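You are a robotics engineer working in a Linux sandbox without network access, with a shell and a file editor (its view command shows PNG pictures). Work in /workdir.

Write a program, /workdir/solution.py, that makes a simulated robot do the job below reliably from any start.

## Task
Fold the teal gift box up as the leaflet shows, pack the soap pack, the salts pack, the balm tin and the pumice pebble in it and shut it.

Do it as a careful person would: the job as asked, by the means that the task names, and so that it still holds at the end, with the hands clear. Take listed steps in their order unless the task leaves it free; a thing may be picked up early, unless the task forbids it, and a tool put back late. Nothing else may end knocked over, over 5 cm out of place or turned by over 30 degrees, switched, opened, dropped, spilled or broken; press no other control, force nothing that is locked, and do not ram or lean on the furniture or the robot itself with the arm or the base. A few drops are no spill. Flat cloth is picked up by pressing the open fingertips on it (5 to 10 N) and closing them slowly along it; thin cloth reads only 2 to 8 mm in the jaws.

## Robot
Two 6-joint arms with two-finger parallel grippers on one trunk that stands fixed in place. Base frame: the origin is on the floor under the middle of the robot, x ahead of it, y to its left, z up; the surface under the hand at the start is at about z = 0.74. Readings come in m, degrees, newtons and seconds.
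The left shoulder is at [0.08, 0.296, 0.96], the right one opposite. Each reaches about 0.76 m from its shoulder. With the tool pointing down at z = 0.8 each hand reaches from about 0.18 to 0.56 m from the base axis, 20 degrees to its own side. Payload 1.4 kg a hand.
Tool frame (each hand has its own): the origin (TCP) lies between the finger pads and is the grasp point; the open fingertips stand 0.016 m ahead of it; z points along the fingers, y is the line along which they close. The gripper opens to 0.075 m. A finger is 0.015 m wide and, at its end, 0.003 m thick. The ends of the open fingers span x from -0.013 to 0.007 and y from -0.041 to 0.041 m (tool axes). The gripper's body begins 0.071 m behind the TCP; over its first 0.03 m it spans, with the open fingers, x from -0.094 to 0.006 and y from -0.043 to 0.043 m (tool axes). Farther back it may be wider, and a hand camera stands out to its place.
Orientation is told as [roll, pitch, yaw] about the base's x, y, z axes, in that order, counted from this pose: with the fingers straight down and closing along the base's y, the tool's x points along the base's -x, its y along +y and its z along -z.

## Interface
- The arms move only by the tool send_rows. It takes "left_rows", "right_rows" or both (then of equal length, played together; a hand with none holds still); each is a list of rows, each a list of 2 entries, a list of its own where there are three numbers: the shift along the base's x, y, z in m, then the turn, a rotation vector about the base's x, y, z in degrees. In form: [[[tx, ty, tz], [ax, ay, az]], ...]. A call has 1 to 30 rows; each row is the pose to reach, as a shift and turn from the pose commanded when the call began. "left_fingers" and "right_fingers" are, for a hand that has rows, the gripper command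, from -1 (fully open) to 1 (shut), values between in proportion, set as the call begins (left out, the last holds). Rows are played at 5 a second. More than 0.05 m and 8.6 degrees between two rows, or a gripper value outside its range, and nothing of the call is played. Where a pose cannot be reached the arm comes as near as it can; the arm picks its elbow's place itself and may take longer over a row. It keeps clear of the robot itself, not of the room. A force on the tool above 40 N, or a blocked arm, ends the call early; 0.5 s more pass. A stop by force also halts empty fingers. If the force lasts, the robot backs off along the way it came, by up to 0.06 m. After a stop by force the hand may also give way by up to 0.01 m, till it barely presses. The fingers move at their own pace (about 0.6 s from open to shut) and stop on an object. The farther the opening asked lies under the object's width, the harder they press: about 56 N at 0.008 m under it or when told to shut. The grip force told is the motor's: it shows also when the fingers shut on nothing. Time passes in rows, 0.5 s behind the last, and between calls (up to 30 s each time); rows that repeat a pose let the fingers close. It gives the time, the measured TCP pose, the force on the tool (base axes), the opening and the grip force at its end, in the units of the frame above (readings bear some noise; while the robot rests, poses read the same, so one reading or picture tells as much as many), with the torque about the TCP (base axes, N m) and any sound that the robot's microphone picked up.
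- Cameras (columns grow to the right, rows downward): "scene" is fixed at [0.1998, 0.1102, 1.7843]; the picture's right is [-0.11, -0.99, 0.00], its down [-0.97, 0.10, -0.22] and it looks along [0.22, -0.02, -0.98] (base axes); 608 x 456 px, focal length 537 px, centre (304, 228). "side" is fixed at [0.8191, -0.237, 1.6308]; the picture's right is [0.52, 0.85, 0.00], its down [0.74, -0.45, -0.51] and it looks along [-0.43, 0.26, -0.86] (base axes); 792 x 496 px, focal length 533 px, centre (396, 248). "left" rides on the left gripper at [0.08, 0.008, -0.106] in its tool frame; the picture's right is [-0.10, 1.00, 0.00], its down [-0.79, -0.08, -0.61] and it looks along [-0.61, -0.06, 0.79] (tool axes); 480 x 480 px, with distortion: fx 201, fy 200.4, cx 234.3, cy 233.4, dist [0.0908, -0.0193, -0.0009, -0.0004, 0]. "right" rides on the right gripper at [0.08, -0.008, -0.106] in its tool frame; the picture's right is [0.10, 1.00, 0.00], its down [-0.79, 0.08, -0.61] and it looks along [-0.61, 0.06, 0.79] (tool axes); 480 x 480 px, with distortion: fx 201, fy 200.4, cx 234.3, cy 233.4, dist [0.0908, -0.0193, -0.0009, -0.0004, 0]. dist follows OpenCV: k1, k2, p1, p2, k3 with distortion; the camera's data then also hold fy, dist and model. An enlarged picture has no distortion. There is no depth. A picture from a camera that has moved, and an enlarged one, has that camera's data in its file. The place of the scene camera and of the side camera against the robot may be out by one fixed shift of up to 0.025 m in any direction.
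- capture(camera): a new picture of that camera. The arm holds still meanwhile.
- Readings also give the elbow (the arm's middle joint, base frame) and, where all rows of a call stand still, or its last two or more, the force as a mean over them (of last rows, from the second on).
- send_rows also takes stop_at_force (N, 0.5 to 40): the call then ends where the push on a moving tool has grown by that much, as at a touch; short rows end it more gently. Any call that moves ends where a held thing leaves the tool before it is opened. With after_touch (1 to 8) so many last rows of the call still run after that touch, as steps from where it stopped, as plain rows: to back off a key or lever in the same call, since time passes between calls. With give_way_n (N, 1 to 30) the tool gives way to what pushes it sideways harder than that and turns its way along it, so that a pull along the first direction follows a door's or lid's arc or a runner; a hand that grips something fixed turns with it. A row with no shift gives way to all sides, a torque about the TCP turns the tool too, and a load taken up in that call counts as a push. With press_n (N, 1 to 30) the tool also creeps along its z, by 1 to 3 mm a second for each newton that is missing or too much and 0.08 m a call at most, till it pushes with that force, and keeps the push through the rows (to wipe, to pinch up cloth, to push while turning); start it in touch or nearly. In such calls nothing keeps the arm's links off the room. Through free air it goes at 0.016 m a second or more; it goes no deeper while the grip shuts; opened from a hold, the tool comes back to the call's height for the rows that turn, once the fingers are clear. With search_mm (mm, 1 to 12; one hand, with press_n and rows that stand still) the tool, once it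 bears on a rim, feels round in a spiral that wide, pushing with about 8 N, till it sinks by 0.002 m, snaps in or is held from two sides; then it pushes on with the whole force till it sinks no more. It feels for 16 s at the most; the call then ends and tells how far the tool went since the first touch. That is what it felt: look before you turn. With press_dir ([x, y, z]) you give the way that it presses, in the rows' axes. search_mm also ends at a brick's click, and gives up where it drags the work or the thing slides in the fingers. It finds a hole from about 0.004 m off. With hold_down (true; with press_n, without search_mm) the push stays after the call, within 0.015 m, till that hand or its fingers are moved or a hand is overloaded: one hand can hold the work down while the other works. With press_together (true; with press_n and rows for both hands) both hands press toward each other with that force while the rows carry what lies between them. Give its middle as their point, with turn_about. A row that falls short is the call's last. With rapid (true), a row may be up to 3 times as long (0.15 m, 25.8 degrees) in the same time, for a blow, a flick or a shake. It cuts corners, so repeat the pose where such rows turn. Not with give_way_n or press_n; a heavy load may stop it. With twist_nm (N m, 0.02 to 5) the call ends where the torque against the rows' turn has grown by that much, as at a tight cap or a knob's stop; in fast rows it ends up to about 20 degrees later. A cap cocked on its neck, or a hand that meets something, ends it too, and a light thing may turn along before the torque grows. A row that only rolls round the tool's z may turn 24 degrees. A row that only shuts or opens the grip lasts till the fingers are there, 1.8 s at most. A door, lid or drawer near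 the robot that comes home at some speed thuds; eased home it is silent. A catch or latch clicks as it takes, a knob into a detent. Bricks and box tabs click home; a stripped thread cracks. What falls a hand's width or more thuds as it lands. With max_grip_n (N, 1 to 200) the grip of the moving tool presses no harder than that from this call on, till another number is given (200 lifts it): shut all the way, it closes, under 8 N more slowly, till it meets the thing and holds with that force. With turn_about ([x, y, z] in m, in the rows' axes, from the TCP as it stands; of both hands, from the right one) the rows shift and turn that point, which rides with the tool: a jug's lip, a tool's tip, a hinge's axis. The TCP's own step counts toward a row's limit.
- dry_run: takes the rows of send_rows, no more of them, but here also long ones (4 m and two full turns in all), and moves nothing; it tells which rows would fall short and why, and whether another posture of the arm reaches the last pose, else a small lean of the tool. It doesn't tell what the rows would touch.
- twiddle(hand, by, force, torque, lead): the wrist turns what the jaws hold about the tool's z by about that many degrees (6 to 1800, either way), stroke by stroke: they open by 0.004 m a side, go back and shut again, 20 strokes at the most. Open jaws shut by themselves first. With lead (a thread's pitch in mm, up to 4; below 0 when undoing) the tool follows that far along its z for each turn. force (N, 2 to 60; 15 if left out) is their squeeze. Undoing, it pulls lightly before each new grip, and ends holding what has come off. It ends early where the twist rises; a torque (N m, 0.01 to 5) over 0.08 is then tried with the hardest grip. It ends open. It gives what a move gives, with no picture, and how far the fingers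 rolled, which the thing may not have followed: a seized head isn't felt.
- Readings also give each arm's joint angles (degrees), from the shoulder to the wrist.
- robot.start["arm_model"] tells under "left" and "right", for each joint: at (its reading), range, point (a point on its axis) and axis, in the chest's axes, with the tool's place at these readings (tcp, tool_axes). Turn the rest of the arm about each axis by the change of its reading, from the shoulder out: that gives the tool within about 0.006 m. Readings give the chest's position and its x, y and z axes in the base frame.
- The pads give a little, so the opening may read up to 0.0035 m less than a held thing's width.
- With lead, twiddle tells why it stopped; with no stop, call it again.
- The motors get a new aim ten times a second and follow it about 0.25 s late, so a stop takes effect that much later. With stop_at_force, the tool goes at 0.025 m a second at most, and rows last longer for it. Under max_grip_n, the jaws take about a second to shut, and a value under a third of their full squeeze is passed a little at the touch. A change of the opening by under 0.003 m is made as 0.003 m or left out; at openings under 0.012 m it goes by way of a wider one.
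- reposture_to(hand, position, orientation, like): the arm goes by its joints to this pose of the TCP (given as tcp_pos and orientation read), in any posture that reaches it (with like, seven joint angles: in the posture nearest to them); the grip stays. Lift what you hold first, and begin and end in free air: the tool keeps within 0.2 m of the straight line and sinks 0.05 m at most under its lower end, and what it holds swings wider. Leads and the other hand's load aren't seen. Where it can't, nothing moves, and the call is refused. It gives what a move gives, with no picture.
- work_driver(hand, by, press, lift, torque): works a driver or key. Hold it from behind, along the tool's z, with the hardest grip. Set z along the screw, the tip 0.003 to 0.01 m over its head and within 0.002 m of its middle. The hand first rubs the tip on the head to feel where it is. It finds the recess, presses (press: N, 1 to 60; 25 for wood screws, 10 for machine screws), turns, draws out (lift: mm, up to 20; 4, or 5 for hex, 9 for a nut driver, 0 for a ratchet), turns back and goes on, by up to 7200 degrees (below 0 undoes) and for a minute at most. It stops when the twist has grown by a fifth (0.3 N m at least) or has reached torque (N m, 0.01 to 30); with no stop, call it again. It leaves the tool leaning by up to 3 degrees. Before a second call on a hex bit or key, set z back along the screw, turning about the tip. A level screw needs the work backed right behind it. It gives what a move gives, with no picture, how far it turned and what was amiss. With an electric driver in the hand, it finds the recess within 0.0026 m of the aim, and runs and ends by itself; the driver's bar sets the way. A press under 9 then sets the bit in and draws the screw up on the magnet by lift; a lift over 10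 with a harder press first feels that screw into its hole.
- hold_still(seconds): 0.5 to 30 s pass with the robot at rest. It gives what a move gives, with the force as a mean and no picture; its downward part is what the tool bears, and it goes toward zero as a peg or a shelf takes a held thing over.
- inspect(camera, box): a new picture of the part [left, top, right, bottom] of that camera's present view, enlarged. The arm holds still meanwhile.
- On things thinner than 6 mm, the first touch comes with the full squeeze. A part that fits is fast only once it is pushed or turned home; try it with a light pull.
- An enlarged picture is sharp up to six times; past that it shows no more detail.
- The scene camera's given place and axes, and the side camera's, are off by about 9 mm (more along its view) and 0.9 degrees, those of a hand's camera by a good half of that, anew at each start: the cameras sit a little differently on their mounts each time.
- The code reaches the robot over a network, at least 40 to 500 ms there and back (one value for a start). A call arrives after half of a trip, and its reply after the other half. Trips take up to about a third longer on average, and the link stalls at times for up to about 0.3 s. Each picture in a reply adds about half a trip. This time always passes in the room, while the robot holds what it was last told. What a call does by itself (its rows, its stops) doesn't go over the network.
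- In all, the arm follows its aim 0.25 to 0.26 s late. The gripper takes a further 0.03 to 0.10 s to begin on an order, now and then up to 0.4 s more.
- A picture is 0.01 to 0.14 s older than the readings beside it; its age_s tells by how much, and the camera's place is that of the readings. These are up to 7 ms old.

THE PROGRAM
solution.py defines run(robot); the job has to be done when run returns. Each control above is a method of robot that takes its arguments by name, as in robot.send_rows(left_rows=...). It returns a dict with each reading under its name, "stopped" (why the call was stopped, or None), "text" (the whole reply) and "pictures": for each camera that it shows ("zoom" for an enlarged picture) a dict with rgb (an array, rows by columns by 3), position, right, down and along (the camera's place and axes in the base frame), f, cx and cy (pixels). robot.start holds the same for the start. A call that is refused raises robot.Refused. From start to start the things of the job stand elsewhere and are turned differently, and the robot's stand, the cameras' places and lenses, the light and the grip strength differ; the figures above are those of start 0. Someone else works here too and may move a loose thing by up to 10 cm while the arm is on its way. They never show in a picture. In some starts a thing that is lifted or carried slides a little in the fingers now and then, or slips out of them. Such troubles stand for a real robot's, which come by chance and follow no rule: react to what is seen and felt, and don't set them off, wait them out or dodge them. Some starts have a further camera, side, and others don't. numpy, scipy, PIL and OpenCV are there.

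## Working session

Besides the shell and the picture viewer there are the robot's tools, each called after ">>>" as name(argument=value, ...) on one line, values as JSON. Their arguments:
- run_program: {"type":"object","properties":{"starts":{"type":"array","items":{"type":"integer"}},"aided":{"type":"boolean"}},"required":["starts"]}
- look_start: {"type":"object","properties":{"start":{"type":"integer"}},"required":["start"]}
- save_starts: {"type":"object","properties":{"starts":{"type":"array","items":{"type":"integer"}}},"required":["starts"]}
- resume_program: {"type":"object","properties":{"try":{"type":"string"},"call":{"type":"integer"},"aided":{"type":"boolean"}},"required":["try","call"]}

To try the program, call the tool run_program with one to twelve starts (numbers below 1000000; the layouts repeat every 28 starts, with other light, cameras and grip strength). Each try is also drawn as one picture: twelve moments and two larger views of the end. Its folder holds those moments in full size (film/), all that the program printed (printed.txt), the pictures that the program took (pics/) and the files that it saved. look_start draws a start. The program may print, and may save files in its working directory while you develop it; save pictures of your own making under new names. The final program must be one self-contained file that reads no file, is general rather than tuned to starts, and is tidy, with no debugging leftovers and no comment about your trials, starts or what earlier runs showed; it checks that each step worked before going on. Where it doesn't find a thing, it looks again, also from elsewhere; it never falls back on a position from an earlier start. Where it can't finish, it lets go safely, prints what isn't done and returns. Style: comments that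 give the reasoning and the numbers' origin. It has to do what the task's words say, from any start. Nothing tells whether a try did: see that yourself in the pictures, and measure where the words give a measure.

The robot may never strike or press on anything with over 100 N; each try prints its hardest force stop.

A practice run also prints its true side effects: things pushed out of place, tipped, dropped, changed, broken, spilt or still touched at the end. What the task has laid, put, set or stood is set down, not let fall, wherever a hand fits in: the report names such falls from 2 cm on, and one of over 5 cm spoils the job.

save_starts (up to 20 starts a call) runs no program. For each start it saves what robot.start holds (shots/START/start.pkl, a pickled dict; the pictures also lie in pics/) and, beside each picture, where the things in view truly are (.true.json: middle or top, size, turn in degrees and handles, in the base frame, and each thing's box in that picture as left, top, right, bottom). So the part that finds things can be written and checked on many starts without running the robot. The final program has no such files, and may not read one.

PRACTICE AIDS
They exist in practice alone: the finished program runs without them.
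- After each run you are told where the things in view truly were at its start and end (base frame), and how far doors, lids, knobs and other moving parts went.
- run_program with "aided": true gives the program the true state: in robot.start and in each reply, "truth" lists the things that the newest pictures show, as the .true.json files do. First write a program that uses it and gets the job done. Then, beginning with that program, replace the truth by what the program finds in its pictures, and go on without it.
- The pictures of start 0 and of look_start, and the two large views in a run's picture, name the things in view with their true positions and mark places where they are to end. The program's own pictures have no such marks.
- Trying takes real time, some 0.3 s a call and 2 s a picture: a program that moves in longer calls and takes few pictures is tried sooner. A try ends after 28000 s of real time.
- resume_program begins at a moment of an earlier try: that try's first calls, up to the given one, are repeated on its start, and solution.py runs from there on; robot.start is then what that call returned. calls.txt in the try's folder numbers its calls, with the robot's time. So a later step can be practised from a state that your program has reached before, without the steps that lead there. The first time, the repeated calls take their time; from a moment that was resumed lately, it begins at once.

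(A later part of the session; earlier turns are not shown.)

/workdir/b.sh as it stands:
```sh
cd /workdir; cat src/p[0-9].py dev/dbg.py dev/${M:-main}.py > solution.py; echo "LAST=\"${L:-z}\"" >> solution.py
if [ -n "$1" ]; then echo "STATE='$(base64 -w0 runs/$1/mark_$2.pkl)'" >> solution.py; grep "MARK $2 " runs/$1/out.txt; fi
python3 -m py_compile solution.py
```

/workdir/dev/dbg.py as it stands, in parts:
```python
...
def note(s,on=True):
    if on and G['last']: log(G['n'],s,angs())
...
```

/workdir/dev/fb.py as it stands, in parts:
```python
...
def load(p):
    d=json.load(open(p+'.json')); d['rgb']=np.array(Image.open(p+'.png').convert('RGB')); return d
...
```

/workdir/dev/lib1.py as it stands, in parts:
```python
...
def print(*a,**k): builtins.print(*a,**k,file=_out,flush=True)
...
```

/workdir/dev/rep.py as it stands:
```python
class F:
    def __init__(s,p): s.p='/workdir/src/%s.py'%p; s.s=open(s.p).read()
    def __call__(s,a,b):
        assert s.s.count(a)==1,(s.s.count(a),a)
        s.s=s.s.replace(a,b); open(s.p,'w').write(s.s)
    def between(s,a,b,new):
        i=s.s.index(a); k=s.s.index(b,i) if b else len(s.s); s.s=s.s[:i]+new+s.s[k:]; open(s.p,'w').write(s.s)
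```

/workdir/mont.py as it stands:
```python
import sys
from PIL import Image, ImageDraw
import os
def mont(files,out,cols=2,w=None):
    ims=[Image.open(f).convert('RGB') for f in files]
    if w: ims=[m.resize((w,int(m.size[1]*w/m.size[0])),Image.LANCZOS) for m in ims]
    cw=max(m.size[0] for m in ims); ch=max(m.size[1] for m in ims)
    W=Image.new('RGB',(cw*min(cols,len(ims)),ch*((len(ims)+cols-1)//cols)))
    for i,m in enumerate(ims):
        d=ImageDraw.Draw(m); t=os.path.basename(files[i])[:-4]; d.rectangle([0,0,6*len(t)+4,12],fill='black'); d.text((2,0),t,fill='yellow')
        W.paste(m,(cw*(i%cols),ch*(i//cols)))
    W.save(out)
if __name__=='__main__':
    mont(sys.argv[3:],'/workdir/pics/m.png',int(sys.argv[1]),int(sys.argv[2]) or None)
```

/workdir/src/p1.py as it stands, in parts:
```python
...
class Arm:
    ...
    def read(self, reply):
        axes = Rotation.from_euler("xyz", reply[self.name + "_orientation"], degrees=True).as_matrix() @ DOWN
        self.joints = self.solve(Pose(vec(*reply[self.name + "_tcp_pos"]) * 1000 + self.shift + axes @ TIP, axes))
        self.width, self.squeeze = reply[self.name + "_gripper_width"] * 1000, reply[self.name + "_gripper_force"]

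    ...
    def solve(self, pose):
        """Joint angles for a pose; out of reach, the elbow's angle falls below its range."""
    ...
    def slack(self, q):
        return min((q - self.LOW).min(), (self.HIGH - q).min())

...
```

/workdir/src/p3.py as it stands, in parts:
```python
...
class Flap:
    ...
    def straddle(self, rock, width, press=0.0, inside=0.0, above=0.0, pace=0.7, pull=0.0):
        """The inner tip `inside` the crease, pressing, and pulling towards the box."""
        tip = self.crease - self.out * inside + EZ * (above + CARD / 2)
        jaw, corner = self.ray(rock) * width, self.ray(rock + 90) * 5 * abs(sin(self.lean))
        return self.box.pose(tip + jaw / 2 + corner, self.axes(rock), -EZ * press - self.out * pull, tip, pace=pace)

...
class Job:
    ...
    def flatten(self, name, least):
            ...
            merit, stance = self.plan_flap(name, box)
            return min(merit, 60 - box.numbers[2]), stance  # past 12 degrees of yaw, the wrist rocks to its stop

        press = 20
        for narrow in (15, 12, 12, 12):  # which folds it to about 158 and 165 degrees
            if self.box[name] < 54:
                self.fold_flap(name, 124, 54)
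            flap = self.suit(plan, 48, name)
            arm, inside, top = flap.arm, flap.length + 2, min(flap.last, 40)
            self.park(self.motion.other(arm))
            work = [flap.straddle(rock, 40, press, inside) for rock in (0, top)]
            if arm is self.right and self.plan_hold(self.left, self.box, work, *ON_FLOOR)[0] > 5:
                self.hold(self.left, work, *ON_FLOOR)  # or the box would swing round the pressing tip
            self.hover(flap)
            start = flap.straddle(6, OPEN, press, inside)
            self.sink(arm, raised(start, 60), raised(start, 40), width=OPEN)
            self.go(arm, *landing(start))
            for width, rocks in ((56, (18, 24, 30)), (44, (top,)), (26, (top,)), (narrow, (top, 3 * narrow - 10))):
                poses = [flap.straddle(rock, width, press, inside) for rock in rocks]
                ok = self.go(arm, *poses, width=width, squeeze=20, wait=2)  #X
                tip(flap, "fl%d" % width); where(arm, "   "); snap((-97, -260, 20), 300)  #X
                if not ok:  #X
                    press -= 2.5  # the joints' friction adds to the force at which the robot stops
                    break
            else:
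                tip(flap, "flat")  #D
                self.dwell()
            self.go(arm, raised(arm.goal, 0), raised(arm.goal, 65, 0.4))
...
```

```bash
cd /workdir && grep -v missed runs/102_start133/out.txt | cut -c1-170 | sed -n 8,60p; ls runs/102_start133/s*.jpg | head -12
```

```text
421 free B[4 5 1] nW64/64
433 fl56 w58 g0 t31 I(-38 -4) fw90/90 wt80/90 iw100/90 fs?/90 fbe?/92 fW?/94 nW82/64
433     r p[ -84 -261   13] e[-4 -1 -4] w57.8 g0 F[-6 -1 20] B[4 5 0] 
435 fl44 w43 g0 t41 I(-37 -5) nW108/64
435     r p[ -76 -261   12] e[-4 -1 -5] w43.0 g0 F[-9 -3 22] B[4 5 0] 
  >> 437 row 3 (right):  40 N 
437 fl26 w24 g1 t41 I(-31 1) nW131/64
437     r p[ -75 -261   12] e[0 0 0] w23.9 g1 F[ 6  3 -2] B[4 5 0] 
444 flattened B[4 5 0] bw2/1 fW?/95 nW72/72
458 fl56 w55 g0 t30 I(-42 -4) fW?/94 nW92/72
458     r p[ -79 -260   13] e[ 1  0 -4] w55.4 g0 F[-6 -2 18] B[4 5 0] 
460 fl44 w42 g0 t40 I(-40 -4) nW113/72
460     r p[ -73 -260   12] e[ 0  0 -5] w41.7 g0 F[-10  -3  18] B[4 5 0] 
  >> 462 row 3 (right): blocked (hand on something outside)
462 fl26 w26 g0 t39 I(-38 0) nW138/72
462     r p[ -69 -260   11] e[0 0 0] w25.5 g0 F[0 0 6] B[4 5 0] 
469 flattened B[4 4 1] wt79/90 nW78/79
483 fl56 w55 g0 t30 I(-40 -2) nW91/78
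483     r p[ -81 -259   14] e[-1  1 -3] w54.6 g0 F[-7 -2 14] B[4 5 0] 
  >> 485 row 4 (right):  40 N 
485 fl44 w43 g0 t39 I(-39 1) nW110/78
485     r p[ -75 -257   18] e[0 0 0] w43.0 g0 F[0 0 5] B[4 6 1] 
492 flattened B[4 5 0] bw3/3 fW?/95 nW78/78
506 fl56 w56 g0 t30 I(-39 -2) bw-0/3 fW?/94 nW87/78
506     r p[ -82 -259   15] e[-2  1 -2] w55.6 g0 F[-8 -2 11] B[4 5 0] 
  >> 508 row 4 (right): blocked (hand on something outside)
508 fl44 w44 g0 t39 I(-39 1) nW106/78
508     r p[ -75 -257   18] e[0 0 0] w43.8 g0 F[0 1 4] B[5 7 1] 
515 flattened B[4 5 1] bw2/3 fW?/95 nW78/79
SETBACK 515 fold the lid's near wing the near wing does not stay folded
529 fl56 w58 g0 t31 I(-39 -4) fW?/94 nW83/78
529     r p[ -83 -261   14] e[-3 -1 -3] w57.5 g0 F[-7 -1 20] B[3 5 1] 
  >> 531 row 4 (right):  51 N 
531 fl44 w44 g0 t37 I(-44 1) nW109/78
531     r p[ -70 -258   17] e[0 0 0] w44.1 g0 F[8 4 3] B[5 7 2] 
538 flattened B[5 4 1] fW?/95 nW78/79
552 fl56 w57 g0 t30 I(-40 -3) fW?/94 nW88/78
552     r p[ -81 -261   14] e[-1 -1 -3] w56.6 g0 F[-6  0 17] B[4 4 0] 
554 fl44 w43 g0 t39 I(-40 -3) nW112/78
554     r p[ -73 -261   13] e[-1 -1 -4] w42.6 g0 F[-9 -1 19] B[4 4 0] 
  >> 556 row 3 (right):  40 N 
556 fl26 w26 g2 t39 I(-38 2) nW137/78
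556     r p[ -69 -260   13] e[0 0 0] w25.5 g2 F[3 1 2] B[4 5 0] 
563 flattened B[4 5 0] nW79/80
577 fl56 w54 g0 t30 I(-41 -3) nW92/80
577     r p[ -79 -262   13] e[ 0 -2 -4] w54.3 g0 F[-7  0 15] B[3 5 0] 
  >> 579 row 4 (right): blocked (hand on something outside)
579 fl44 w43 g0 t38 I(-44 1) nW111/80
579     r p[ -70 -261   17] e[0 0 0] w42.8 g0 F[-1 -1  5] B[3 7 1] 
586 flattened B[3 5 0] nW79/80
600 fl56 w56 g0 t30 I(-39 -3) nW87/81
600     r p[ -82 -262   14] e[-2 -2 -3] w55.5 g0 F[-7  0 14] B[4 5 0] 
  >> 602 row 4 (right):  44 N 
runs/102_start133/s433.jpg
runs/102_start133/s435.jpg
runs/102_start133/s437.jpg
runs/102_start133/s458.jpg
runs/102_start133/s460.jpg
runs/102_start133/s462.jpg
runs/102_start133/s483.jpg
runs/102_start133/s485.jpg
runs/102_start133/s506.jpg
runs/102_start133/s508.jpg
runs/102_start133/s529.jpg
runs/102_start133/s531.jpg
```

```bash
cd /workdir && python3 mont.py 2 760 runs/102_start133/s433.jpg runs/102_start133/s435.jpg runs/102_start133/s460.jpg runs/102_start133/s554.jpg; awk '$1=="flatten" && $3==-1 && $4>0' runs/102_start133/track.txt | cut -c1-170 | head -12; python3 - <<'E'
import pickle,numpy as np
np.set_printoptions(precision=1,suppress=True,linewidth=200)
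import glob
for f in sorted(glob.glob('/workdir/runs/101_start*/mark_i.pkl')):
    try:
        d=pickle.load(open(f,'rb')); print(f[14:26],d['state'][:40])
    except Exception as e: print(f,e)
E
grep -n "offset" src/p2.py | head
```

```text
flatten 432 -1 20.781542315598276 31.82 32.62 116.0 33.46 5.71 -56.04 0.19 2.68 2.18 -0.86 6.17 -1.01 0.49 0.36 0.13 0.29 0.22 0.04 0.46 -1.0 -0.04 1.0 1.0 -0.61
flatten 433 -1 20.508154228280574 25.05 52.57 83.99 67.66 15.75 -65.92 -0.42 5.72 0.5 -11.99 1.66 -3.32 0.25 0.54 0.44 -0.24 -0.27 0.4 -1.0 1.0 -1.0 1.0 1.0 -1.0
flatten 435 -1 20.35316977442723 23.02 64.42 66.43 83.39 18.47 -70.15 -0.42 5.72 0.1 -16.66 0.51 -4.04 0.34 0.78 0.34 -0.33 -0.46 0.28 -1.0 1.0 -1.0 1.0 1.0 -1.0
flatten 457 -1 18.175018825365946 31.54 33.14 115.11 33.93 5.45 -57.13 0.04 2.17 1.91 -0.55 5.4 -0.44 0.01 -0.05 0.6 -0.84 0.29 -0.17 0.1 -1.0 -0.04 1.0 0.86 0.02
flatten 458 -1 17.938893279906555 24.99 53.33 82.55 68.52 15.21 -66.72 -0.42 5.21 0.35 -10.37 1.65 -3.01 0.07 0.42 0.14 -0.89 -0.41 0.51 -1.0 1.0 -1.0 1.0 1.0 -1.0
flatten 460 -1 17.805033062868937 23.03 65.39 64.54 84.5 17.86 -70.83 -0.42 5.21 -0.01 -14.48 0.66 -3.64 0.08 0.14 0.77 -1.36 -0.21 0.31 -1.0 1.0 -1.0 1.0 1.0 -1.0
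flatten 482 -1 15.567699978043244 31.18 33.89 114.01 34.19 5.06 -58.75 -0.42 1.66 1.67 -0.23 4.46 -1.2 -0.03 0.19 -0.05 0.13 0.47 -0.06 -1.0 -1.0 -0.01 1.0 0.52 -1.0
flatten 483 -1 15.36911519501875 24.96 54.44 80.6 69.45 14.42 -67.9 -0.42 4.7 0.18 -8.76 1.66 -2.69 0.07 0.09 0.45 -0.72 0.29 0.46 -1.0 1.0 -1.0 1.0 1.0 -1.0
flatten 505 -1 12.968268457916368 31.11 34.16 113.46 34.52 5.0 -59.39 -0.22 1.12 1.39 0.01 3.53 -0.26 0.04 -0.12 0.29 0.0 0.32 -0.1 -0.52 -1.0 0.0 1.0 0.2 0.08
flatten 506 -1 12.804465403998593 25.05 54.89 79.62 70.08 14.16 -68.34 -0.42 4.15 0.01 -7.13 1.57 -2.38 0.27 -0.06 0.71 -0.82 0.05 0.54 -1.0 1.0 -1.0 1.0 1.0 -1.0
flatten 528 -1 20.751368478577476 31.01 34.71 112.47 34.98 4.91 -60.13 -0.42 2.87 2.31 -0.52 5.66 -1.33 -0.04 -0.08 0.76 -0.38 0.44 0.04 -1.0 -1.0 0.01 1.0 0.32 -1.0
flatten 529 -1 20.488535376480037 25.13 55.7 78.03 70.96 13.87 -68.83 -0.42 5.92 0.58 -12.01 2.09 -3.32 0.1 0.43 0.35 -0.18 -0.05 0.42 -1.0 1.0 -1.0 1.0 1.0 -1.0
101_start115 [406.5  57.5  -4.1  90.   90.   90.    5.1  -0.   43.4  90.   90.   91.3  96.3  89.7  90.   92.8   0.   -0.4  -0.6   1.8  -4.4   3.1  -0.4  -1.6  -1.3   5.   -0.1   0.2  -0.3   0.3  -0.1   0.4  -1.6
  -1.    1.2   2.6   2.8   3.3   0.3  -0.1]
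101_start120 [425.5  55.3  -7.3  90.   90.   90.    2.3  -0.   44.2  90.1  90.   92.7  95.9  90.1  90.   93.2   0.1   0.8   0.9   0.7   2.4   0.5  -1.9  12.3  -3.2   4.3  -0.5  -0.3   0.3  -0.1   0.    0.   -4.4
   0.2  -5.7 -14.5   2.3   1.9  -0.1   0.2]
101_start124 [408.8  50.5  -7.   90.   90.   90.    3.4   0.2  42.7  90.3  90.   91.9  91.8  90.2  90.   92.8   0.   -0.8   0.4   1.1  -3.8   1.5  -2.8  -2.    3.5   6.8  -0.2   0.1   0.3  -0.4   0.3   0.7  -0.1
  -0.2   2.8   7.   -0.1   4.4  -0.1   0.1]
101_start125 [418.1  97.3  -7.8  89.9  89.9  89.9   2.9   0.   41.7  89.9  90.   92.   95.7  89.8  90.   93.3   0.1   0.9   0.7   0.9  -0.3  -1.3   5.6   2.1  -1.4   6.   -0.2   0.    0.4  -0.2   0.4   0.2  -0.2
   0.8   1.2  -0.5   0.6   3.1  -0.   -0. ]
101_start126 [396.2  61.5  -4.9  89.9  90.   90.    5.2   0.1  41.9  89.9  90.   92.2  96.5  89.8  90.   87.2  -0.1  -0.2   0.1   1.3  -3.   -0.7  -0.8   3.2   1.    4.8  -0.1   0.1   0.   -0.5   0.    0.7  -0.9
  -0.6  -3.6   2.1   2.6   2.8   0.2  -0.1]
101_start127 [422.   70.8  -6.8  89.9  90.   90.    4.4   0.   42.2  90.   90.   90.9  91.5  90.1  90.   89.3  -0.   -0.2   0.3   1.   -4.3   0.8  -1.9  -0.2  -1.4   6.8  -0.2  -0.3   0.1  -0.4   0.2   0.6  -2.4
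  -0.3  -1.2   3.6   2.2   5.7  -0.3   0.2]
101_start128 [419.6  91.9  -6.9  89.9  90.   90.    3.7   0.1  44.   89.8  90.   89.6  91.9  90.   90.   92.5   0.   -0.3  -0.1   1.1  -0.3   1.2  -1.3   2.3  -0.6   2.3   0.2   0.1  -0.2  -1.1   0.9  -0.4   2.8
   1.2  -1.9   3.7   2.3   0.6  -0.1  -0.3]
101_start129 [413.   59.7  -8.1  90.   90.   90.    4.    0.1  41.5  89.6  90.   90.8  91.2  89.9  90.   92.8   0.1   0.5   0.1   0.7   0.3  -0.5  -2.5   2.6   0.6   1.9  -0.   -0.3   0.3  -0.1  -0.2   1.2  -0.7
   0.3   1.9   1.8  -2.2   2.4   0.2   0.1]
101_start130 [410.4  60.2  -7.4  90.   90.   90.    3.7   0.   42.7  89.9  90.   91.1  91.8  89.9  90.   86.2   0.1  -0.7   0.2   1.   -0.7   0.5   2.7   2.6   1.2   5.    0.   -0.5  -0.2  -0.8   0.3   0.8   1.1
   0.3   1.4   3.9   3.9   2.4   0.    0.1]
101_start131 [417.9  25.7  -5.4  90.   90.   90.    5.    0.1  43.   90.1  90.   91.   97.3  90.1  90.   91.1   0.1   1.1   1.1   0.6   2.   -0.4  -0.5   7.   -0.5   4.5   0.1   0.4   0.4   1.4  -0.    0.8  -2.8
  -2.2   1.8  -5.   -2.4   5.9  -0.2  -0.5]
101_start132 [422.7  57.2  -5.9  89.9  90.   90.    4.8   0.1  41.6  89.9  90.   92.4  96.1  89.9  90.   91.7  -0.   -0.2  -0.    1.5  -3.1  -0.7  -1.5   5.3  -0.5   5.6  -0.3  -0.8   0.3   0.    0.4   0.3  -2.6
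  -1.5  -0.3  -2.8  -0.6   4.5   0.2   0.1]
101_start133 [431.2  85.8  -5.1  90.   90.   90.    3.1   0.1  42.2  89.7  90.   91.8  93.1  89.7  90.   92.3  -0.   -0.2   0.4   1.1  -0.1  -0.7  -4.5   3.9   2.    5.   -0.3   0.1  -0.1  -0.4   0.5  -0.2   3.2
  -2.1   0.3   3.    2.5   0.5  -0.2  -0.5]
243:    """Keeps one estimate of the box, of the arms' joint offsets and of the cameras' errors (a Kalman filter).
249:    # After the box's numbers: for each camera its arm's six joint offsets, if it has one, its shift and its turn.
258:            arm.offset, arm.shift, _ = np.split(self.state[self.PARTS[arm.name]], [6, 9])
295:        pose, joint_axes, joint_points = arm.chain(arm.joints + arm.offset)
```

View /workdir/pics/m.png

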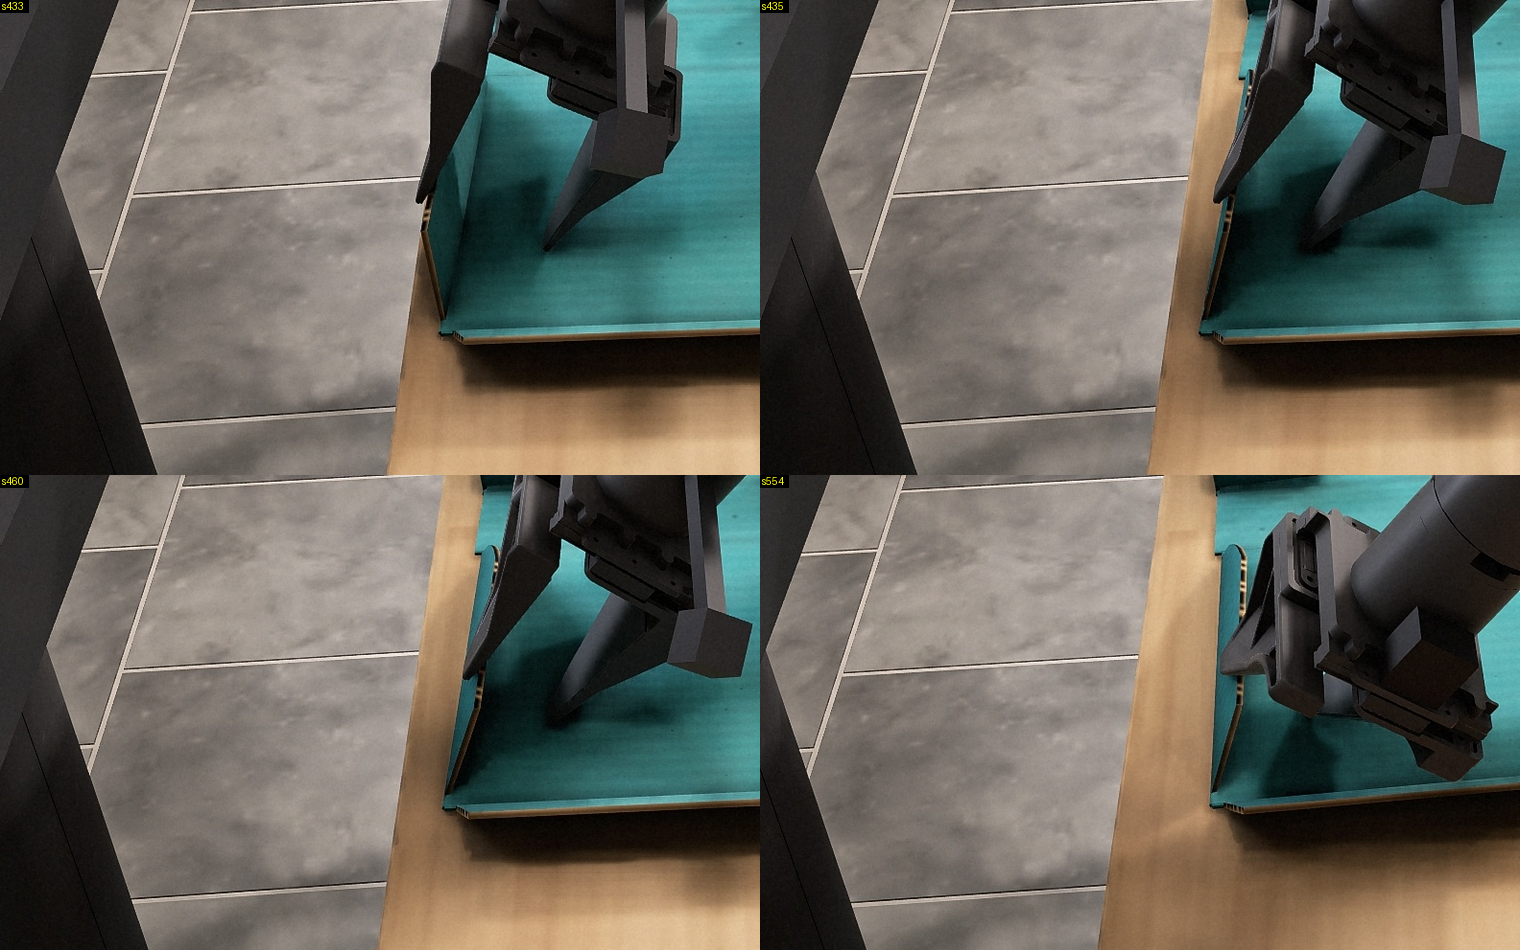

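```bash
cd /workdir && cp bak/p3_101.py src/p3.py && python3 - <<'E'
exec(open('/workdir/dev/rep.py').read()); rep=F('p3')
rep("""            arm, inside, top = flap.arm, flap.length + 2, min(flap.last, 40)
""","""            arm, inside, top = flap.arm, flap.length + 2, min(flap.last, 40)
            while top > 30 and arm.slack(arm.solve(flap.straddle(top, 26, 0, inside))) < 3:
                top -= 2  # pressed against its stop, the wrist would not yield
            note("flatten top %d" % top)  #D
""")
rep("""            for width, rocks in ((56, (18, 24, 30)), (44, (top,)), (26, (top,)), (narrow, (top, 3 * narrow - 10))):
                poses = [flap.straddle(rock, width, press, inside) for rock in rocks]
""","""            for width, rocks in ((56, (18, 24, 30)), (44, (top,)), (26, (top,)), (narrow, (top, 3 * narrow - 10))):
                poses = [flap.straddle(min(rock, top), width, press, inside) for rock in rocks]
""")
E
sed -n 283,297p src/p3.py; L=j ./b.sh 101_start133 i
```

```text
            grid = np.array(list(itertools.product((-1, 0, 1), (-1, 1), (0,)))) * (vec(*THINGS[name], 0) / 2 - 10)
            balls.append(np.column_stack([grid @ turn(EZ * thing.yaw).T + thing.place + EZ * 9, np.full(6, 13)]))
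        return np.vstack(balls)

    def room(self, arm, pose, width, obstacles, others=None):
        """What is to spare in a pose: joint travel, and room to the robot, the table and the obstacles."""
        spare = arm.comfort([pose], width, others)
        if spare < 0:
            return spare
        hand, wrist = hand_balls(pose, width), arm.balls(arm.solve(pose), width)[11:16]
        return min(spare, (hand[:, 2] - hand[:, 3])[HAND_ABOVE_TIPS].min() - TABLE - 5, gap(hand, obstacles) - 2,
                   (wrist[:, 2] - wrist[:, 3]).min() - TABLE - 10, gap(wrist, obstacles))

    # ------------------------------------------------------------------------------------------ looking

MARK i 394 T859 [431.  86.  -5.]
```

>>> resume_program(try="101_start133", call=394, aided=true)

```text
start 133: the program ran to its end; ended at 973 s after 48 calls; force stops 0; side effects: none; picture: runs/103_start133/film.png
truly, at the start (base frame, m): teal gift box middle [0.487, 0.107, 0.741], turned 163.0 degrees; soap pack middle [0.425, 0.346, 0.751], turned -93.0 degrees; teal gift box inside top [0.487, 0.106, 0.743], turned 163.0 degrees; salts pack middle [0.583, -0.395, 0.751], turned 135.0 degrees; balm tin middle [0.486, -0.381, 0.75], turned 177.0 degrees; pumice pebble middle [0.624, 0.339, 0.751], turned 159.0 degrees; teal gift box right side middle [0.367, 0.144, 0.741], turned to 0.0 degrees (shut 90.0, open 0.0); teal gift box right front ear middle [0.402, 0.256, 0.741], turned to -0.0 degrees (shut 90.0, open 0.0); teal gift box right back ear middle [0.334, 0.034, 0.741], turned to 0.0 degrees (shut 90.0, open 0.0); teal gift box front wall middle [0.521, 0.218, 0.741], turned to -0.0 degrees (shut 90.0, open 0.0); teal gift box wall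 top middle [0.529, 0.244, 0.741], turned to -0.0 degrees (shut 90.0, open 0.0); teal gift box inner wall middle [0.537, 0.27, 0.741], turned to 0.0 degrees (shut 90.0, open 0.0); teal gift box back wall middle [0.453, -0.003, 0.741], turned to -0.0 degrees (shut 90.0, open 0.0); teal gift box right lid wing middle [0.31, -0.078, 0.741], turned to 0.0 degrees (shut 90.0, open 0.0); teal gift box left side middle [0.608, 0.071, 0.741], turned to 0.0 degrees (shut 90.0, open 0.0); teal gift box left front ear middle [0.642, 0.183, 0.741], turned to -0.0 degrees (shut 90.0, open 0.0)
truly, at the end (base frame, m): teal gift box middle [0.437, 0.095, 0.741], turned 179.0 degrees; soap pack middle [0.417, 0.346, 0.751], turned -103.0 degrees; teal gift box inside top [0.437, 0.093, 0.743], turned 179.0 degrees; salts pack middle [0.583, -0.395, 0.751], turned 135.0 degrees; balm tin middle [0.486, -0.381, 0.75], turned 177.0 degrees; pumice pebble middle [0.624, 0.339, 0.751], turned 159.0 degrees; teal gift box right side middle [0.335, 0.096, 0.766], turned to 88.8 degrees (shut 90.0, open 0.0); teal gift box right lid wing middle [0.336, -0.131, 0.771], turned to 88.2 degrees (shut 90.0, open 0.0); teal gift box right back ear middle [0.361, 0.01, 0.766], turned to 93.4 degrees (shut 90.0, open 0.0); teal gift box lid middle [0.434, -0.131, 0.752], turned to -0.8 degrees (shut 90.0, open 0.0); teal gift box inner wall middle [0.438, 0.18, 0.767], turned to 99.6 degrees (shut 90.0, open 0.0); teal gift box lid flap middle [0.433, -0.231, 0.772], turned to 41.5 degrees (shut 90.0, open 0.0); teal gift box front wall middle [0.438, 0.187, 0.766], turned to 89.5 degrees (shut 90.0, open 0.0); teal gift box wall top middle [0.438, 0.184, 0.79], turned to 79.4 degrees (shut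 90.0, open 0.0); teal gift box back wall middle [0.435, -0.02, 0.744], turned to 4.9 degrees (shut 90.0, open 0.0); teal gift box left back ear middle [0.511, 0.007, 0.766], turned to 92.2 degrees (shut 90.0, open 0.0)
truly, parts that move: teal gift box right side turns from 90 (shut) to 0 (open) degrees: 0 at the start, 0 to 88.8 on the way, 88.8 at the end; teal gift box right front ear turns from 90 (shut) to 0 (open) degrees: -0 at the start, -0 to -0 on the way, -0 at the end; teal gift box right back ear turns from 90 (shut) to 0 (open) degrees: 0 at the start, 0 to 93.4 on the way, 93.4 at the end; teal gift box front wall turns from 90 (shut) to 0 (open) degrees: -0 at the start, -0 to 89.5 on the way, 89.5 at the end; teal gift box wall top turns from 90 (shut) to 0 (open) degrees: -0 at the start, -0 to 79.5 on the way, 79.4 at the end; teal gift box inner wall turns from 90 (shut) to 0 (open) degrees: 0 at the start, 0 to 99.6 on the way, 99.6 at the end; teal gift box back wall turns from 90 (shut) to 0 (open) degrees: -0 at the start, -0 to 4.9 on the way, 4.9 at the end; teal gift box right lid wing turns from 90 (shut) to 0 (open) degrees: 0 at the start, 0 to 151.2 on the way, 88.2 at the end
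```

```bash
cd /workdir && grep -v missed runs/103_start133/out.txt | cut -c1-170 | sed -n 8,40p
```

```text
421 free B[4 5 1] nW64/64
421 flatten top 38 
436 flat w15 g0 t36 I(-32 -3) fw90/90 wt80/90 fs?/90 fW?/94 nW151/65
442 flattened B[4 4 0] wt79/90 bw5/5 fW?/95 nW88/89
MARK j 442 T973 [433.  91.  -1.]
```

```bash
cd /workdir && for s in 115 120 124 125 126 127 128 129 130 131 132 133; do echo -n "$s: "; awk '/heard: click/{f=1} f' runs/101_start$s/out.txt | grep -E "wt[0-9]+/|iw[0-9]+/" | sed -E 's/^[0-9]+ ([a-z]+).*/\1 &/' | awk '{o=$1":"; for(i=2;i<=NF;i++) if($i~/^(wt|iw)[0-9]/){split($i,a,"/"); o=o a[1]} printf "%s ",o}' | cut -c1-420; tail -1 runs/101_start$s/out.txt | grep -oE "'(wall top|inner wall)': [0-9.]+" | tr '\n' ' '; echo; done; sed -n '/def latch_front/,/def lift_lid/p' src/p3.py; sed -n '/def plan_shut/,/def grip/p' src/p3.py; sed -n 94,171p src/p3.py
```

```text
115: press:wt80iw100 press:wt83iw97 press:wt89iw92 rolled:wt88iw92 flat:wt88iw92 flat:wt88iw92 things:wt88iw92 brought:iw92 brought:iw92 pinched:wt87iw93 horn:wt85iw94 end:iw94 

120: press:wt80iw100 press:wt86iw94 rolled:wt87iw92 flap:wt87iw92 flat:wt87iw92 carried:iw92 flat:wt87iw92 things:wt87 brought:wt87iw92 missed:iw92 missed:iw92 took:wt87 brought:wt87iw92 pinched:iw94 horn:wt85 end:iw94 

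124: press:wt80iw101 press:iw100 press:wt87iw94 press:wt90iw91 rolled:wt88iw91 flat:wt88iw91 carried:iw91 flat:wt88iw91 things:wt88 brought:iw91 things:iw91 brought:iw91 pinched:iw92 horn:wt86iw93 end:iw93 

125: press:wt80iw100 press:wt84iw96 press:wt89iw91 rolled:wt88iw91 flap:wt88iw91 flat:wt88iw91 flat:wt88iw91 things:wt88iw91 things:wt88iw91 brought:iw91 things:iw91 brought:iw91 pinched:iw93 horn:wt86iw94 end:wt85iw94 

126: press:wt81iw99 press:wt84iw97 press:wt89iw91 rolled:wt88iw91 flap:wt88iw91 flat:wt88iw91 flat:wt88iw91 things:wt88iw91 pinched:iw93 horn:wt86 

127: press:wt80iw101 press:iw100 press:wt83iw97 press:wt89iw91 rolled:wt88iw91 flap:wt88 flat:wt88iw91 carried:iw91 free:wt88 flat:wt88iw91 up:wt88 things:iw91 grasp:iw91 things:wt88iw91 brought:iw91 pinched:iw92 up:iw93 horn:wt86 end:wt85iw95 

128: press:wt80iw100 press:wt82iw99 press:wt88iw93 rolled:wt88iw92 flap:wt88iw92 flat:wt88iw92 flat:wt88iw92 things:wt88iw92 brought:iw92 brought:wt87 brought:iw92 pinched:iw93 horn:wt85iw94 end:iw94 

129: press:wt80iw101 press:wt81iw99 press:wt88iw93 press:wt90iw91 rolled:wt88iw91 flap:wt88iw91 flat:wt88iw91 flat:wt88iw91 over:iw91 things:wt88iw91 things:wt88iw91 brought:iw91 pinched:iw92 horn:wt86iw93 end:iw93 

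130: press:wt80iw101 press:wt82iw98 rolled:wt82iw97 flap:wt82iw97 flat:wt82iw97 carried:iw98 flat:wt82iw98 grasp:iw98 things:wt82iw98 brought:iw98 brought:wt82iw98 pinched:wt81iw99 horn:wt79iw100 

131: press:wt80iw100 press:wt82iw98 press:wt89iw92 rolled:wt88iw91 flat:wt88iw91 up:iw91 flat:wt88iw91 flap:iw92 grasp:iw92 things:wt88 things:iw92 brought:iw92 pinched:iw93 under:wt87 horn:wt86iw94 ajar:wt85 end:iw94 

132: press:wt81iw100 press:wt84iw97 press:wt89iw91 rolled:wt88iw91 flat:wt88iw91 carried:iw91 flat:wt88iw91 grasp:iw91 things:wt88iw91 pinched:iw93 horn:wt86 flap:iw94 home:wt85 end:iw94 

133: press:wt80iw101 press:wt81iw100 rolled:wt80iw99 flat:wt80iw100 flattened:wt80iw100 flattened:wt79 flattened:wt79iw100 grasp:iw100 things:wt79iw100 brought:iw100 pinched:iw102 horn:wt77 flap:wt76 home:iw103 

    def latch_front(self, front):
        """The pinched roll leans inward, with its tabs above the slots. The right hand takes over, one tip against
        the inner wall and the other pinning the floor, and the left one presses the ridge down."""
        def press(newtons):
            """False if the fingertips slip off."""
            on = self.go(arm, front.ridge(wall - 3, 51, newtons), wait=2)
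            where(arm, "press %d" % newtons)  #D
            return on and arm.pose.p[2] > TABLE + 25

        arm, helper = self.left, self.right
        arm.pin = pressing(arm.pose, 8)
        self.go(arm, arm.pin)
        wall = self.box.from_base(arm.pose.p)[1]
        self.release(helper)
        self.go(helper, raised(helper.goal, 20))
        self.go(helper, front.brace(32, wall - 50, 14), front.brace(32, wall - 22, 10, push=2),
                width=front.BRACE, wait=2)
        foot = self.box.from_base(helper.pose.p - helper.pose.R[:, 1] * front.BRACE / 2)[1]
        helper.pin = front.brace(32, foot, CARD, push=3, press=14)
        self.go(helper, front.brace(32, foot, -3, push=2.5), front.brace(32, foot, CARD, push=3, press=7), helper.pin,
                wait=1)
        where(helper, "stop")  #D
        wall = self.box.from_base(arm.pose.p)[1]
        self.release(arm)
        self.go(arm, raised(arm.goal, 60, 0.4), front.ridge(wall, 78))
        self.go(arm, front.ridge(wall - 2, 72), width=0, wait=3)
        self.go(arm, *landing(front.ridge(wall - 2, 54, 8)))
        clicks = self.motion.clicks
        for wider in (3, 6, 9, 0):  # the tabs click at about 20 N, and are fully home at 35
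            if not all(map(press, (15, 22, 27))):
                break
            if self.motion.clicks > clicks:
                all(map(press, (32, 37)))
                break
            if wider:  # they stand on the floor short of the slots, so the brace opens and pushes them on
                self.go(arm, front.ridge(wall - 3, 53, 7))
                helper.pin = front.brace(32, foot, CARD, front.BRACE + wider, push=3, press=16)
                self.go(helper, helper.pin, width=front.BRACE + wider, wait=2)
                where(helper, "wider")  #D
        self.go(arm, front.ridge(wall - 3, 53, 8))
        self.release(helper)
        self.go(helper, front.brace(32, foot - 50, 25))
        self.release(arm)
        self.go(arm, raised(arm.goal, 30))

    def roll_front(self):
        """Raise the front wall, and roll the inner wall over the ears till its tabs click into the floor's slots."""
        creases = "front wall", "wall top", "inner wall"
        for attempt in range(6):
            front, clicks = self.suit(self.plan_roll, 5, "front wall"), self.motion.clicks
            self.pin(self.right, lambda: front.brace(-20, -20, CARD, 0), 22)
            if self.box["front wall"] < 20 and not (self.lift_front(front) and self.box["front wall"] >= 20):
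                continue
            if self.gather_front(front):
                self.latch_front(front)
            else:
                self.release(self.left)
                self.go(self.left, self.left.goal, width=OPEN, wait=1)
            self.stand_clear()
            rests = [(90, 90, 90), *itertools.product(range(30, 70, 6), (5, 35), range(60, 100, 8))]
            self.look(None, 10, [[dict(zip(creases, angles)) for angles in rests]])
            note("rolled B%s" % berr())  #D
            if self.box["front wall"] > 78 and (self.motion.clicks > clicks or attempt > 0):
                self.sight.fix([*creases, *(end + part for end in ("far", "near") for part in (" side", " front ear"))])
                return
        raise GiveUp("the inner wall's tabs do not go into their slots")

    # ---------------------------------------------------------------------------------------------- lid

    def lift_lid(self, top):
    def plan_shut(self, box):
        """The box must also stand clear of the things before they are packed, for they'd shift if it were carried."""
        lid = Lid(box)
        right = [lid.ramp(8), lid.ramp(60), lid.ramp(90), lid.touch(90, 28, 150), lid.touch(90, 90, 90, 8)]
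        left = [lid.wall(0), lid.wall(50), lid.horn(60, 8), lid.horn(30)]
        return min(self.right.comfort(right), self.left.comfort(left), self.berth(box) / 2 - 10), lid

    def raise_lid(self, lid, lower):
        """While the left hand holds the box, the right one slips under the lid's end and lifts it past upright."""
        arm, helper = self.right, self.left
        self.park(arm)
        self.approach(helper, lambda: lid.wall(45), 36)
        self.sink(helper, lid.wall(35), lid.wall(5))
        self.go(helper, lid.wall(0), width=0, squeeze=30, wait=3)
        helper.pin = pressing(lid.wall(0), 5)
        where(helper, "pinched")  #D
        self.approach(arm, lambda: lid.under(0, -345, 55), 0)
        self.sink(arm, lid.under(0, -335, 35), lid.under(0, -335, 10))
        self.go(arm, lid.under(0, -335, -lower), lid.under(0, -328, -lower), wait=1)
        self.go(arm, lid.under(0, -300, -lower / 2), wait=1)
        where(arm, "under")  #D
        self.go(arm, *map(lid.ramp, range(13, 91, 7)))
        where(arm, "up")  #D
        self.go(arm, *[lid.touch(90, angle, 150) for angle in (7, 14, 21, 28, 28, 12)])
        where(arm, "broken")  #D
        self.release(helper)
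        self.go(helper, lid.wall(45))
        self.lay_horn(lid)
        self.go(arm, *[lid.touch(96, angle, 85) for angle in range(11, 60, 6)])

    def lay_horn(self, lid):
        """The left fingers press on the front wall, so that the box doesn't slide away under the right hand's push."""
        self.sink(self.left, raised(lid.horn(60), 40), raised(lid.horn(60), 18), width=0)
        self.left.pin = lid.horn(60, 8)
        self.go(self.left, *landing(self.left.pin), wait=1)
        where(self.left, "horn")  #D

    def straighten_back(self, lid):
        """Under a lid that has sprung open, the back wall is pushed upright first, or the wings would meet the ears."""
        def crease(wall, behind=0.0, above=-8.0):
            pose = lid.touch(wall, angle, 0)
            return pose._replace(p=pose.p + self.box.axes @ vec(0, -behind, above))

        angle = self.box["lid"]
        self.approach(self.left, lambda: raised(lid.horn(60), 50), 0)
        self.lay_horn(lid)
        self.approach(self.right, lambda: crease(self.box["back wall"], 45, 30), 0)
        self.go(self.right, crease(self.box["back wall"], 20), crease(100),
                lid.touch(100, angle, 15), lid.touch(98, angle + 5, 85))
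        where(self.right, "straight")  #D

    def tuck_flap(self, lid):
        """With the lid ajar, the left fingers lever its flap in past the front wall, and the right hand presses till
        the flap's edge slides down their back. If it doesn't, the lid is let up again, so as not to bend the flap."""
        arm, helper = self.right, self.left
        self.go(arm, lid.touch(96, 59, 85), lid.touch(96, 64, 85), wait=1)
        where(arm, "ajar")  #D
        self.go(helper, lid.horn(45, 7), lid.horn(30, 5))
        for rock, angle, press in ((22, 72, 2), (16, 78, 5), (13, 78, 8), (12, 78, 11), (11, 78, 15)):
            helper.pin = lid.horn(rock, 3)
            self.motion.move({arm: [lid.touch(94, angle, 85, press)], helper: [helper.pin]}, wait=2)
            where(arm, "flap %d" % press)  #D
            if arm.pose.p[2] < lid.point(90, 79, 85)[2]:
                helper.pin = None
                self.go(helper, lid.horn(25), raised(lid.horn(30, back=20), 3, 0.2), lid.horn(35, back=60))
                return True
        where(helper, "STUCK"); snap((0, 50, 50), 300)  #D
        self.go(arm, lid.touch(96, 64, 85), lid.touch(96, 53, 85))
        self.release(helper)
        self.go(helper, lid.horn(50))
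        self.lay_horn(lid)
        return False

    def shut(self):
        """Shut the lid. What keeps it down is its flap, which springs against the front wall's inside."""
        arm, lid = self.right, Lid(self.box)
        for lower in (0, 4, 7):  # the fingers may have passed over the lid's end
            if self.box["back wall"] + self.box["lid"] < 70:
                self.raise_lid(lid, lower)
            else:
                self.straighten_back(lid)
            if any(self.tuck_flap(lid) for _ in range(2)):
                self.go(arm, lid.touch(100, 82, 90, 6), wait=2)
                self.park(self.left)
                where(arm, "home")  #D
                self.dwell()
            self.stand_clear()
            self.dwell()
            where(arm, "end"); snap((0, 0, 50), 400); log(G["an"])  #D
            if self.sight.sees_lid_down():
                note("shut %.2f" % self.sight.matched)  #D
                return
            note("NOT shut %.2f" % self.sight.matched)  #D
            self.box["back wall"] = self.box["lid"] = 45  # about where they spring back to
            rests = itertools.product(range(5, 90, 7), range(0, 80, 7))
            self.look(None, 10, [[{"back wall": a, "lid": b} for a, b in rests], shapes("lid flap", range(30, 100, 6))])
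        raise GiveUp("the lid does not stay shut")

    # ------------------------------------------------------------------------------------------ packing

    def grip(self, place, yaw, lean, rock=0.0):
class Front:
    """The hands' poses for rolling the front. Places are in the box frame, and pushes go along its y."""

    BRACE = 27.0  # the right hand's opening as a brace, which brings its upper tip 18 mm above the floor

    def __init__(self, box):
        self.box = box
        self.flap = Flap(box, "inner wall", None, -30, -1, 0)
        self.leaning = Flap(box, "inner wall", None, -30, -1, 29)  # lets the left wrist rock outward

    def lifted(self, angle, push=0.0):
        """The left hand holds the inner wall by its faces, with the front wall at this angle."""
        pose = self.flap.by_faces(90 - 0.35 * angle, box=self.box.copy({"front wall": angle}), pace=0.4)
        return pose._replace(load=np.r_[self.box.axes @ self.flap.ray(angle + 90) * push, 0, 0, 0])

    def thumb(self, y, z, width, rock=0.0, push=0.0, press=0.0):
        """The left hand straddles the front; the place is that of its outer tip."""
        tip = vec(-55, y, z)
        middle = tip - self.flap.ray(rock) * width / 2
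        return self.box.pose(middle, self.leaning.axes(rock), vec(0, -push, -press), tip, pace=0.4)

    def brace(self, x, y, z, width=BRACE, push=0.0, press=0.0):
        """The right hand, leaning away from the left one; the place is that of its lower tip."""
        axes = turn(EX * 42) @ tool_axes(vec(-0.07 if width else 0.15, 0, -1), heading(205))
        tip = vec(x, y, z)
        return self.box.pose(tip + axes[:, 1] * width / 2, axes, vec(0, push, -press), tip, pace=0.3)

    def ridge(self, y, z, press=0.0):
        """The left hand's closed fingertips, straight down: only along the fingers can a hand press hard."""
        return self.box.pose(vec(-55, y, z), tool_axes(-EZ, -EY), -EZ * press)


class Lid:
    """The hands' poses at the lid. The right hand pushes it shut with closed fingers."""

    SLANT = 35.0

    def __init__(self, box):
        self.box = box

    def axes(self, rock, lean=0.0):
        return self.box.axes @ turn(EX * rock) @ turn(EY * -lean) @ tool_axes(-EZ, -EX)

    def point(self, wall, lid, along):
        """On the lid's outside, so far from its crease."""
        return self.box.copy({"back wall": wall, "lid": lid}).on("lid", vec(0, -139.5 - along, -1), DOWN).p

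    def ramp(self, wall, reach=25.0):
        """The lid's end lies on the back of the leaning fingers, so far from their tips."""
        axes = self.axes(np.interp(wall, (20, 90), (55, 42)))
        return Pose(self.point(wall, 0, 174) + axes @ vec(0, -8, reach), axes, pace=0.45)

    def touch(self, wall, lid, along, press=0.0):
        """The fingertips on the lid; they stand more upright as it comes down."""
        return pressing(Pose(self.point(wall, lid, along), self.axes(42 - lid / 5), pace=0.25), press)

    def wing(self, wall, angle, width=CARD, depth=20.0):
        """The far wing's end on the lower pad, so deep in the jaws. The fingers lean as far as the wrist lets them,
        so they lie along the lid only when it stands at SLANT."""
        end, slanted = (self.box.copy({"back wall": each, "lid": 0, "far wing": angle})
                        .on("far wing", vec(119, -297, 0), tool_axes(EY, -EX)) for each in (wall, self.SLANT))
        return Pose(end.p + slanted.R @ vec(0, width / 2, depth), slanted.R, pace=0.4)

    def under(self, x, y, above=0.0, width=0.0):
        """The lower fingertip halfway between the table and the end of the open lid, which floats a little."""
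        height = np.clip((self.point(self.box["back wall"], self.box["lid"], 165)[2] - TABLE) / 2, 6, 20)
        axes = self.axes(90 - self.SLANT)
        return Pose(self.box.to_base(vec(x, y, height + above)) + axes[:, 1] * width / 2, axes, pace=0.2)

    def wall(self, above):
        """The left hand holds the front wall."""
        return self.box.pose(vec(0, 88, 30 + above), tool_axes(-EZ, -EX), pace=0.3)

    def horn(self, rock, press=0.0, back=0.0):
        """The left hand's closed fingers lie over the front wall like a shoehorn, or so far back from there."""
        axes = self.axes(-rock, 12)
        return pressing(Pose(self.box.to_base(vec(0, 77, 49)) - axes[:, 2] * back, axes, pace=0.3), press)
```

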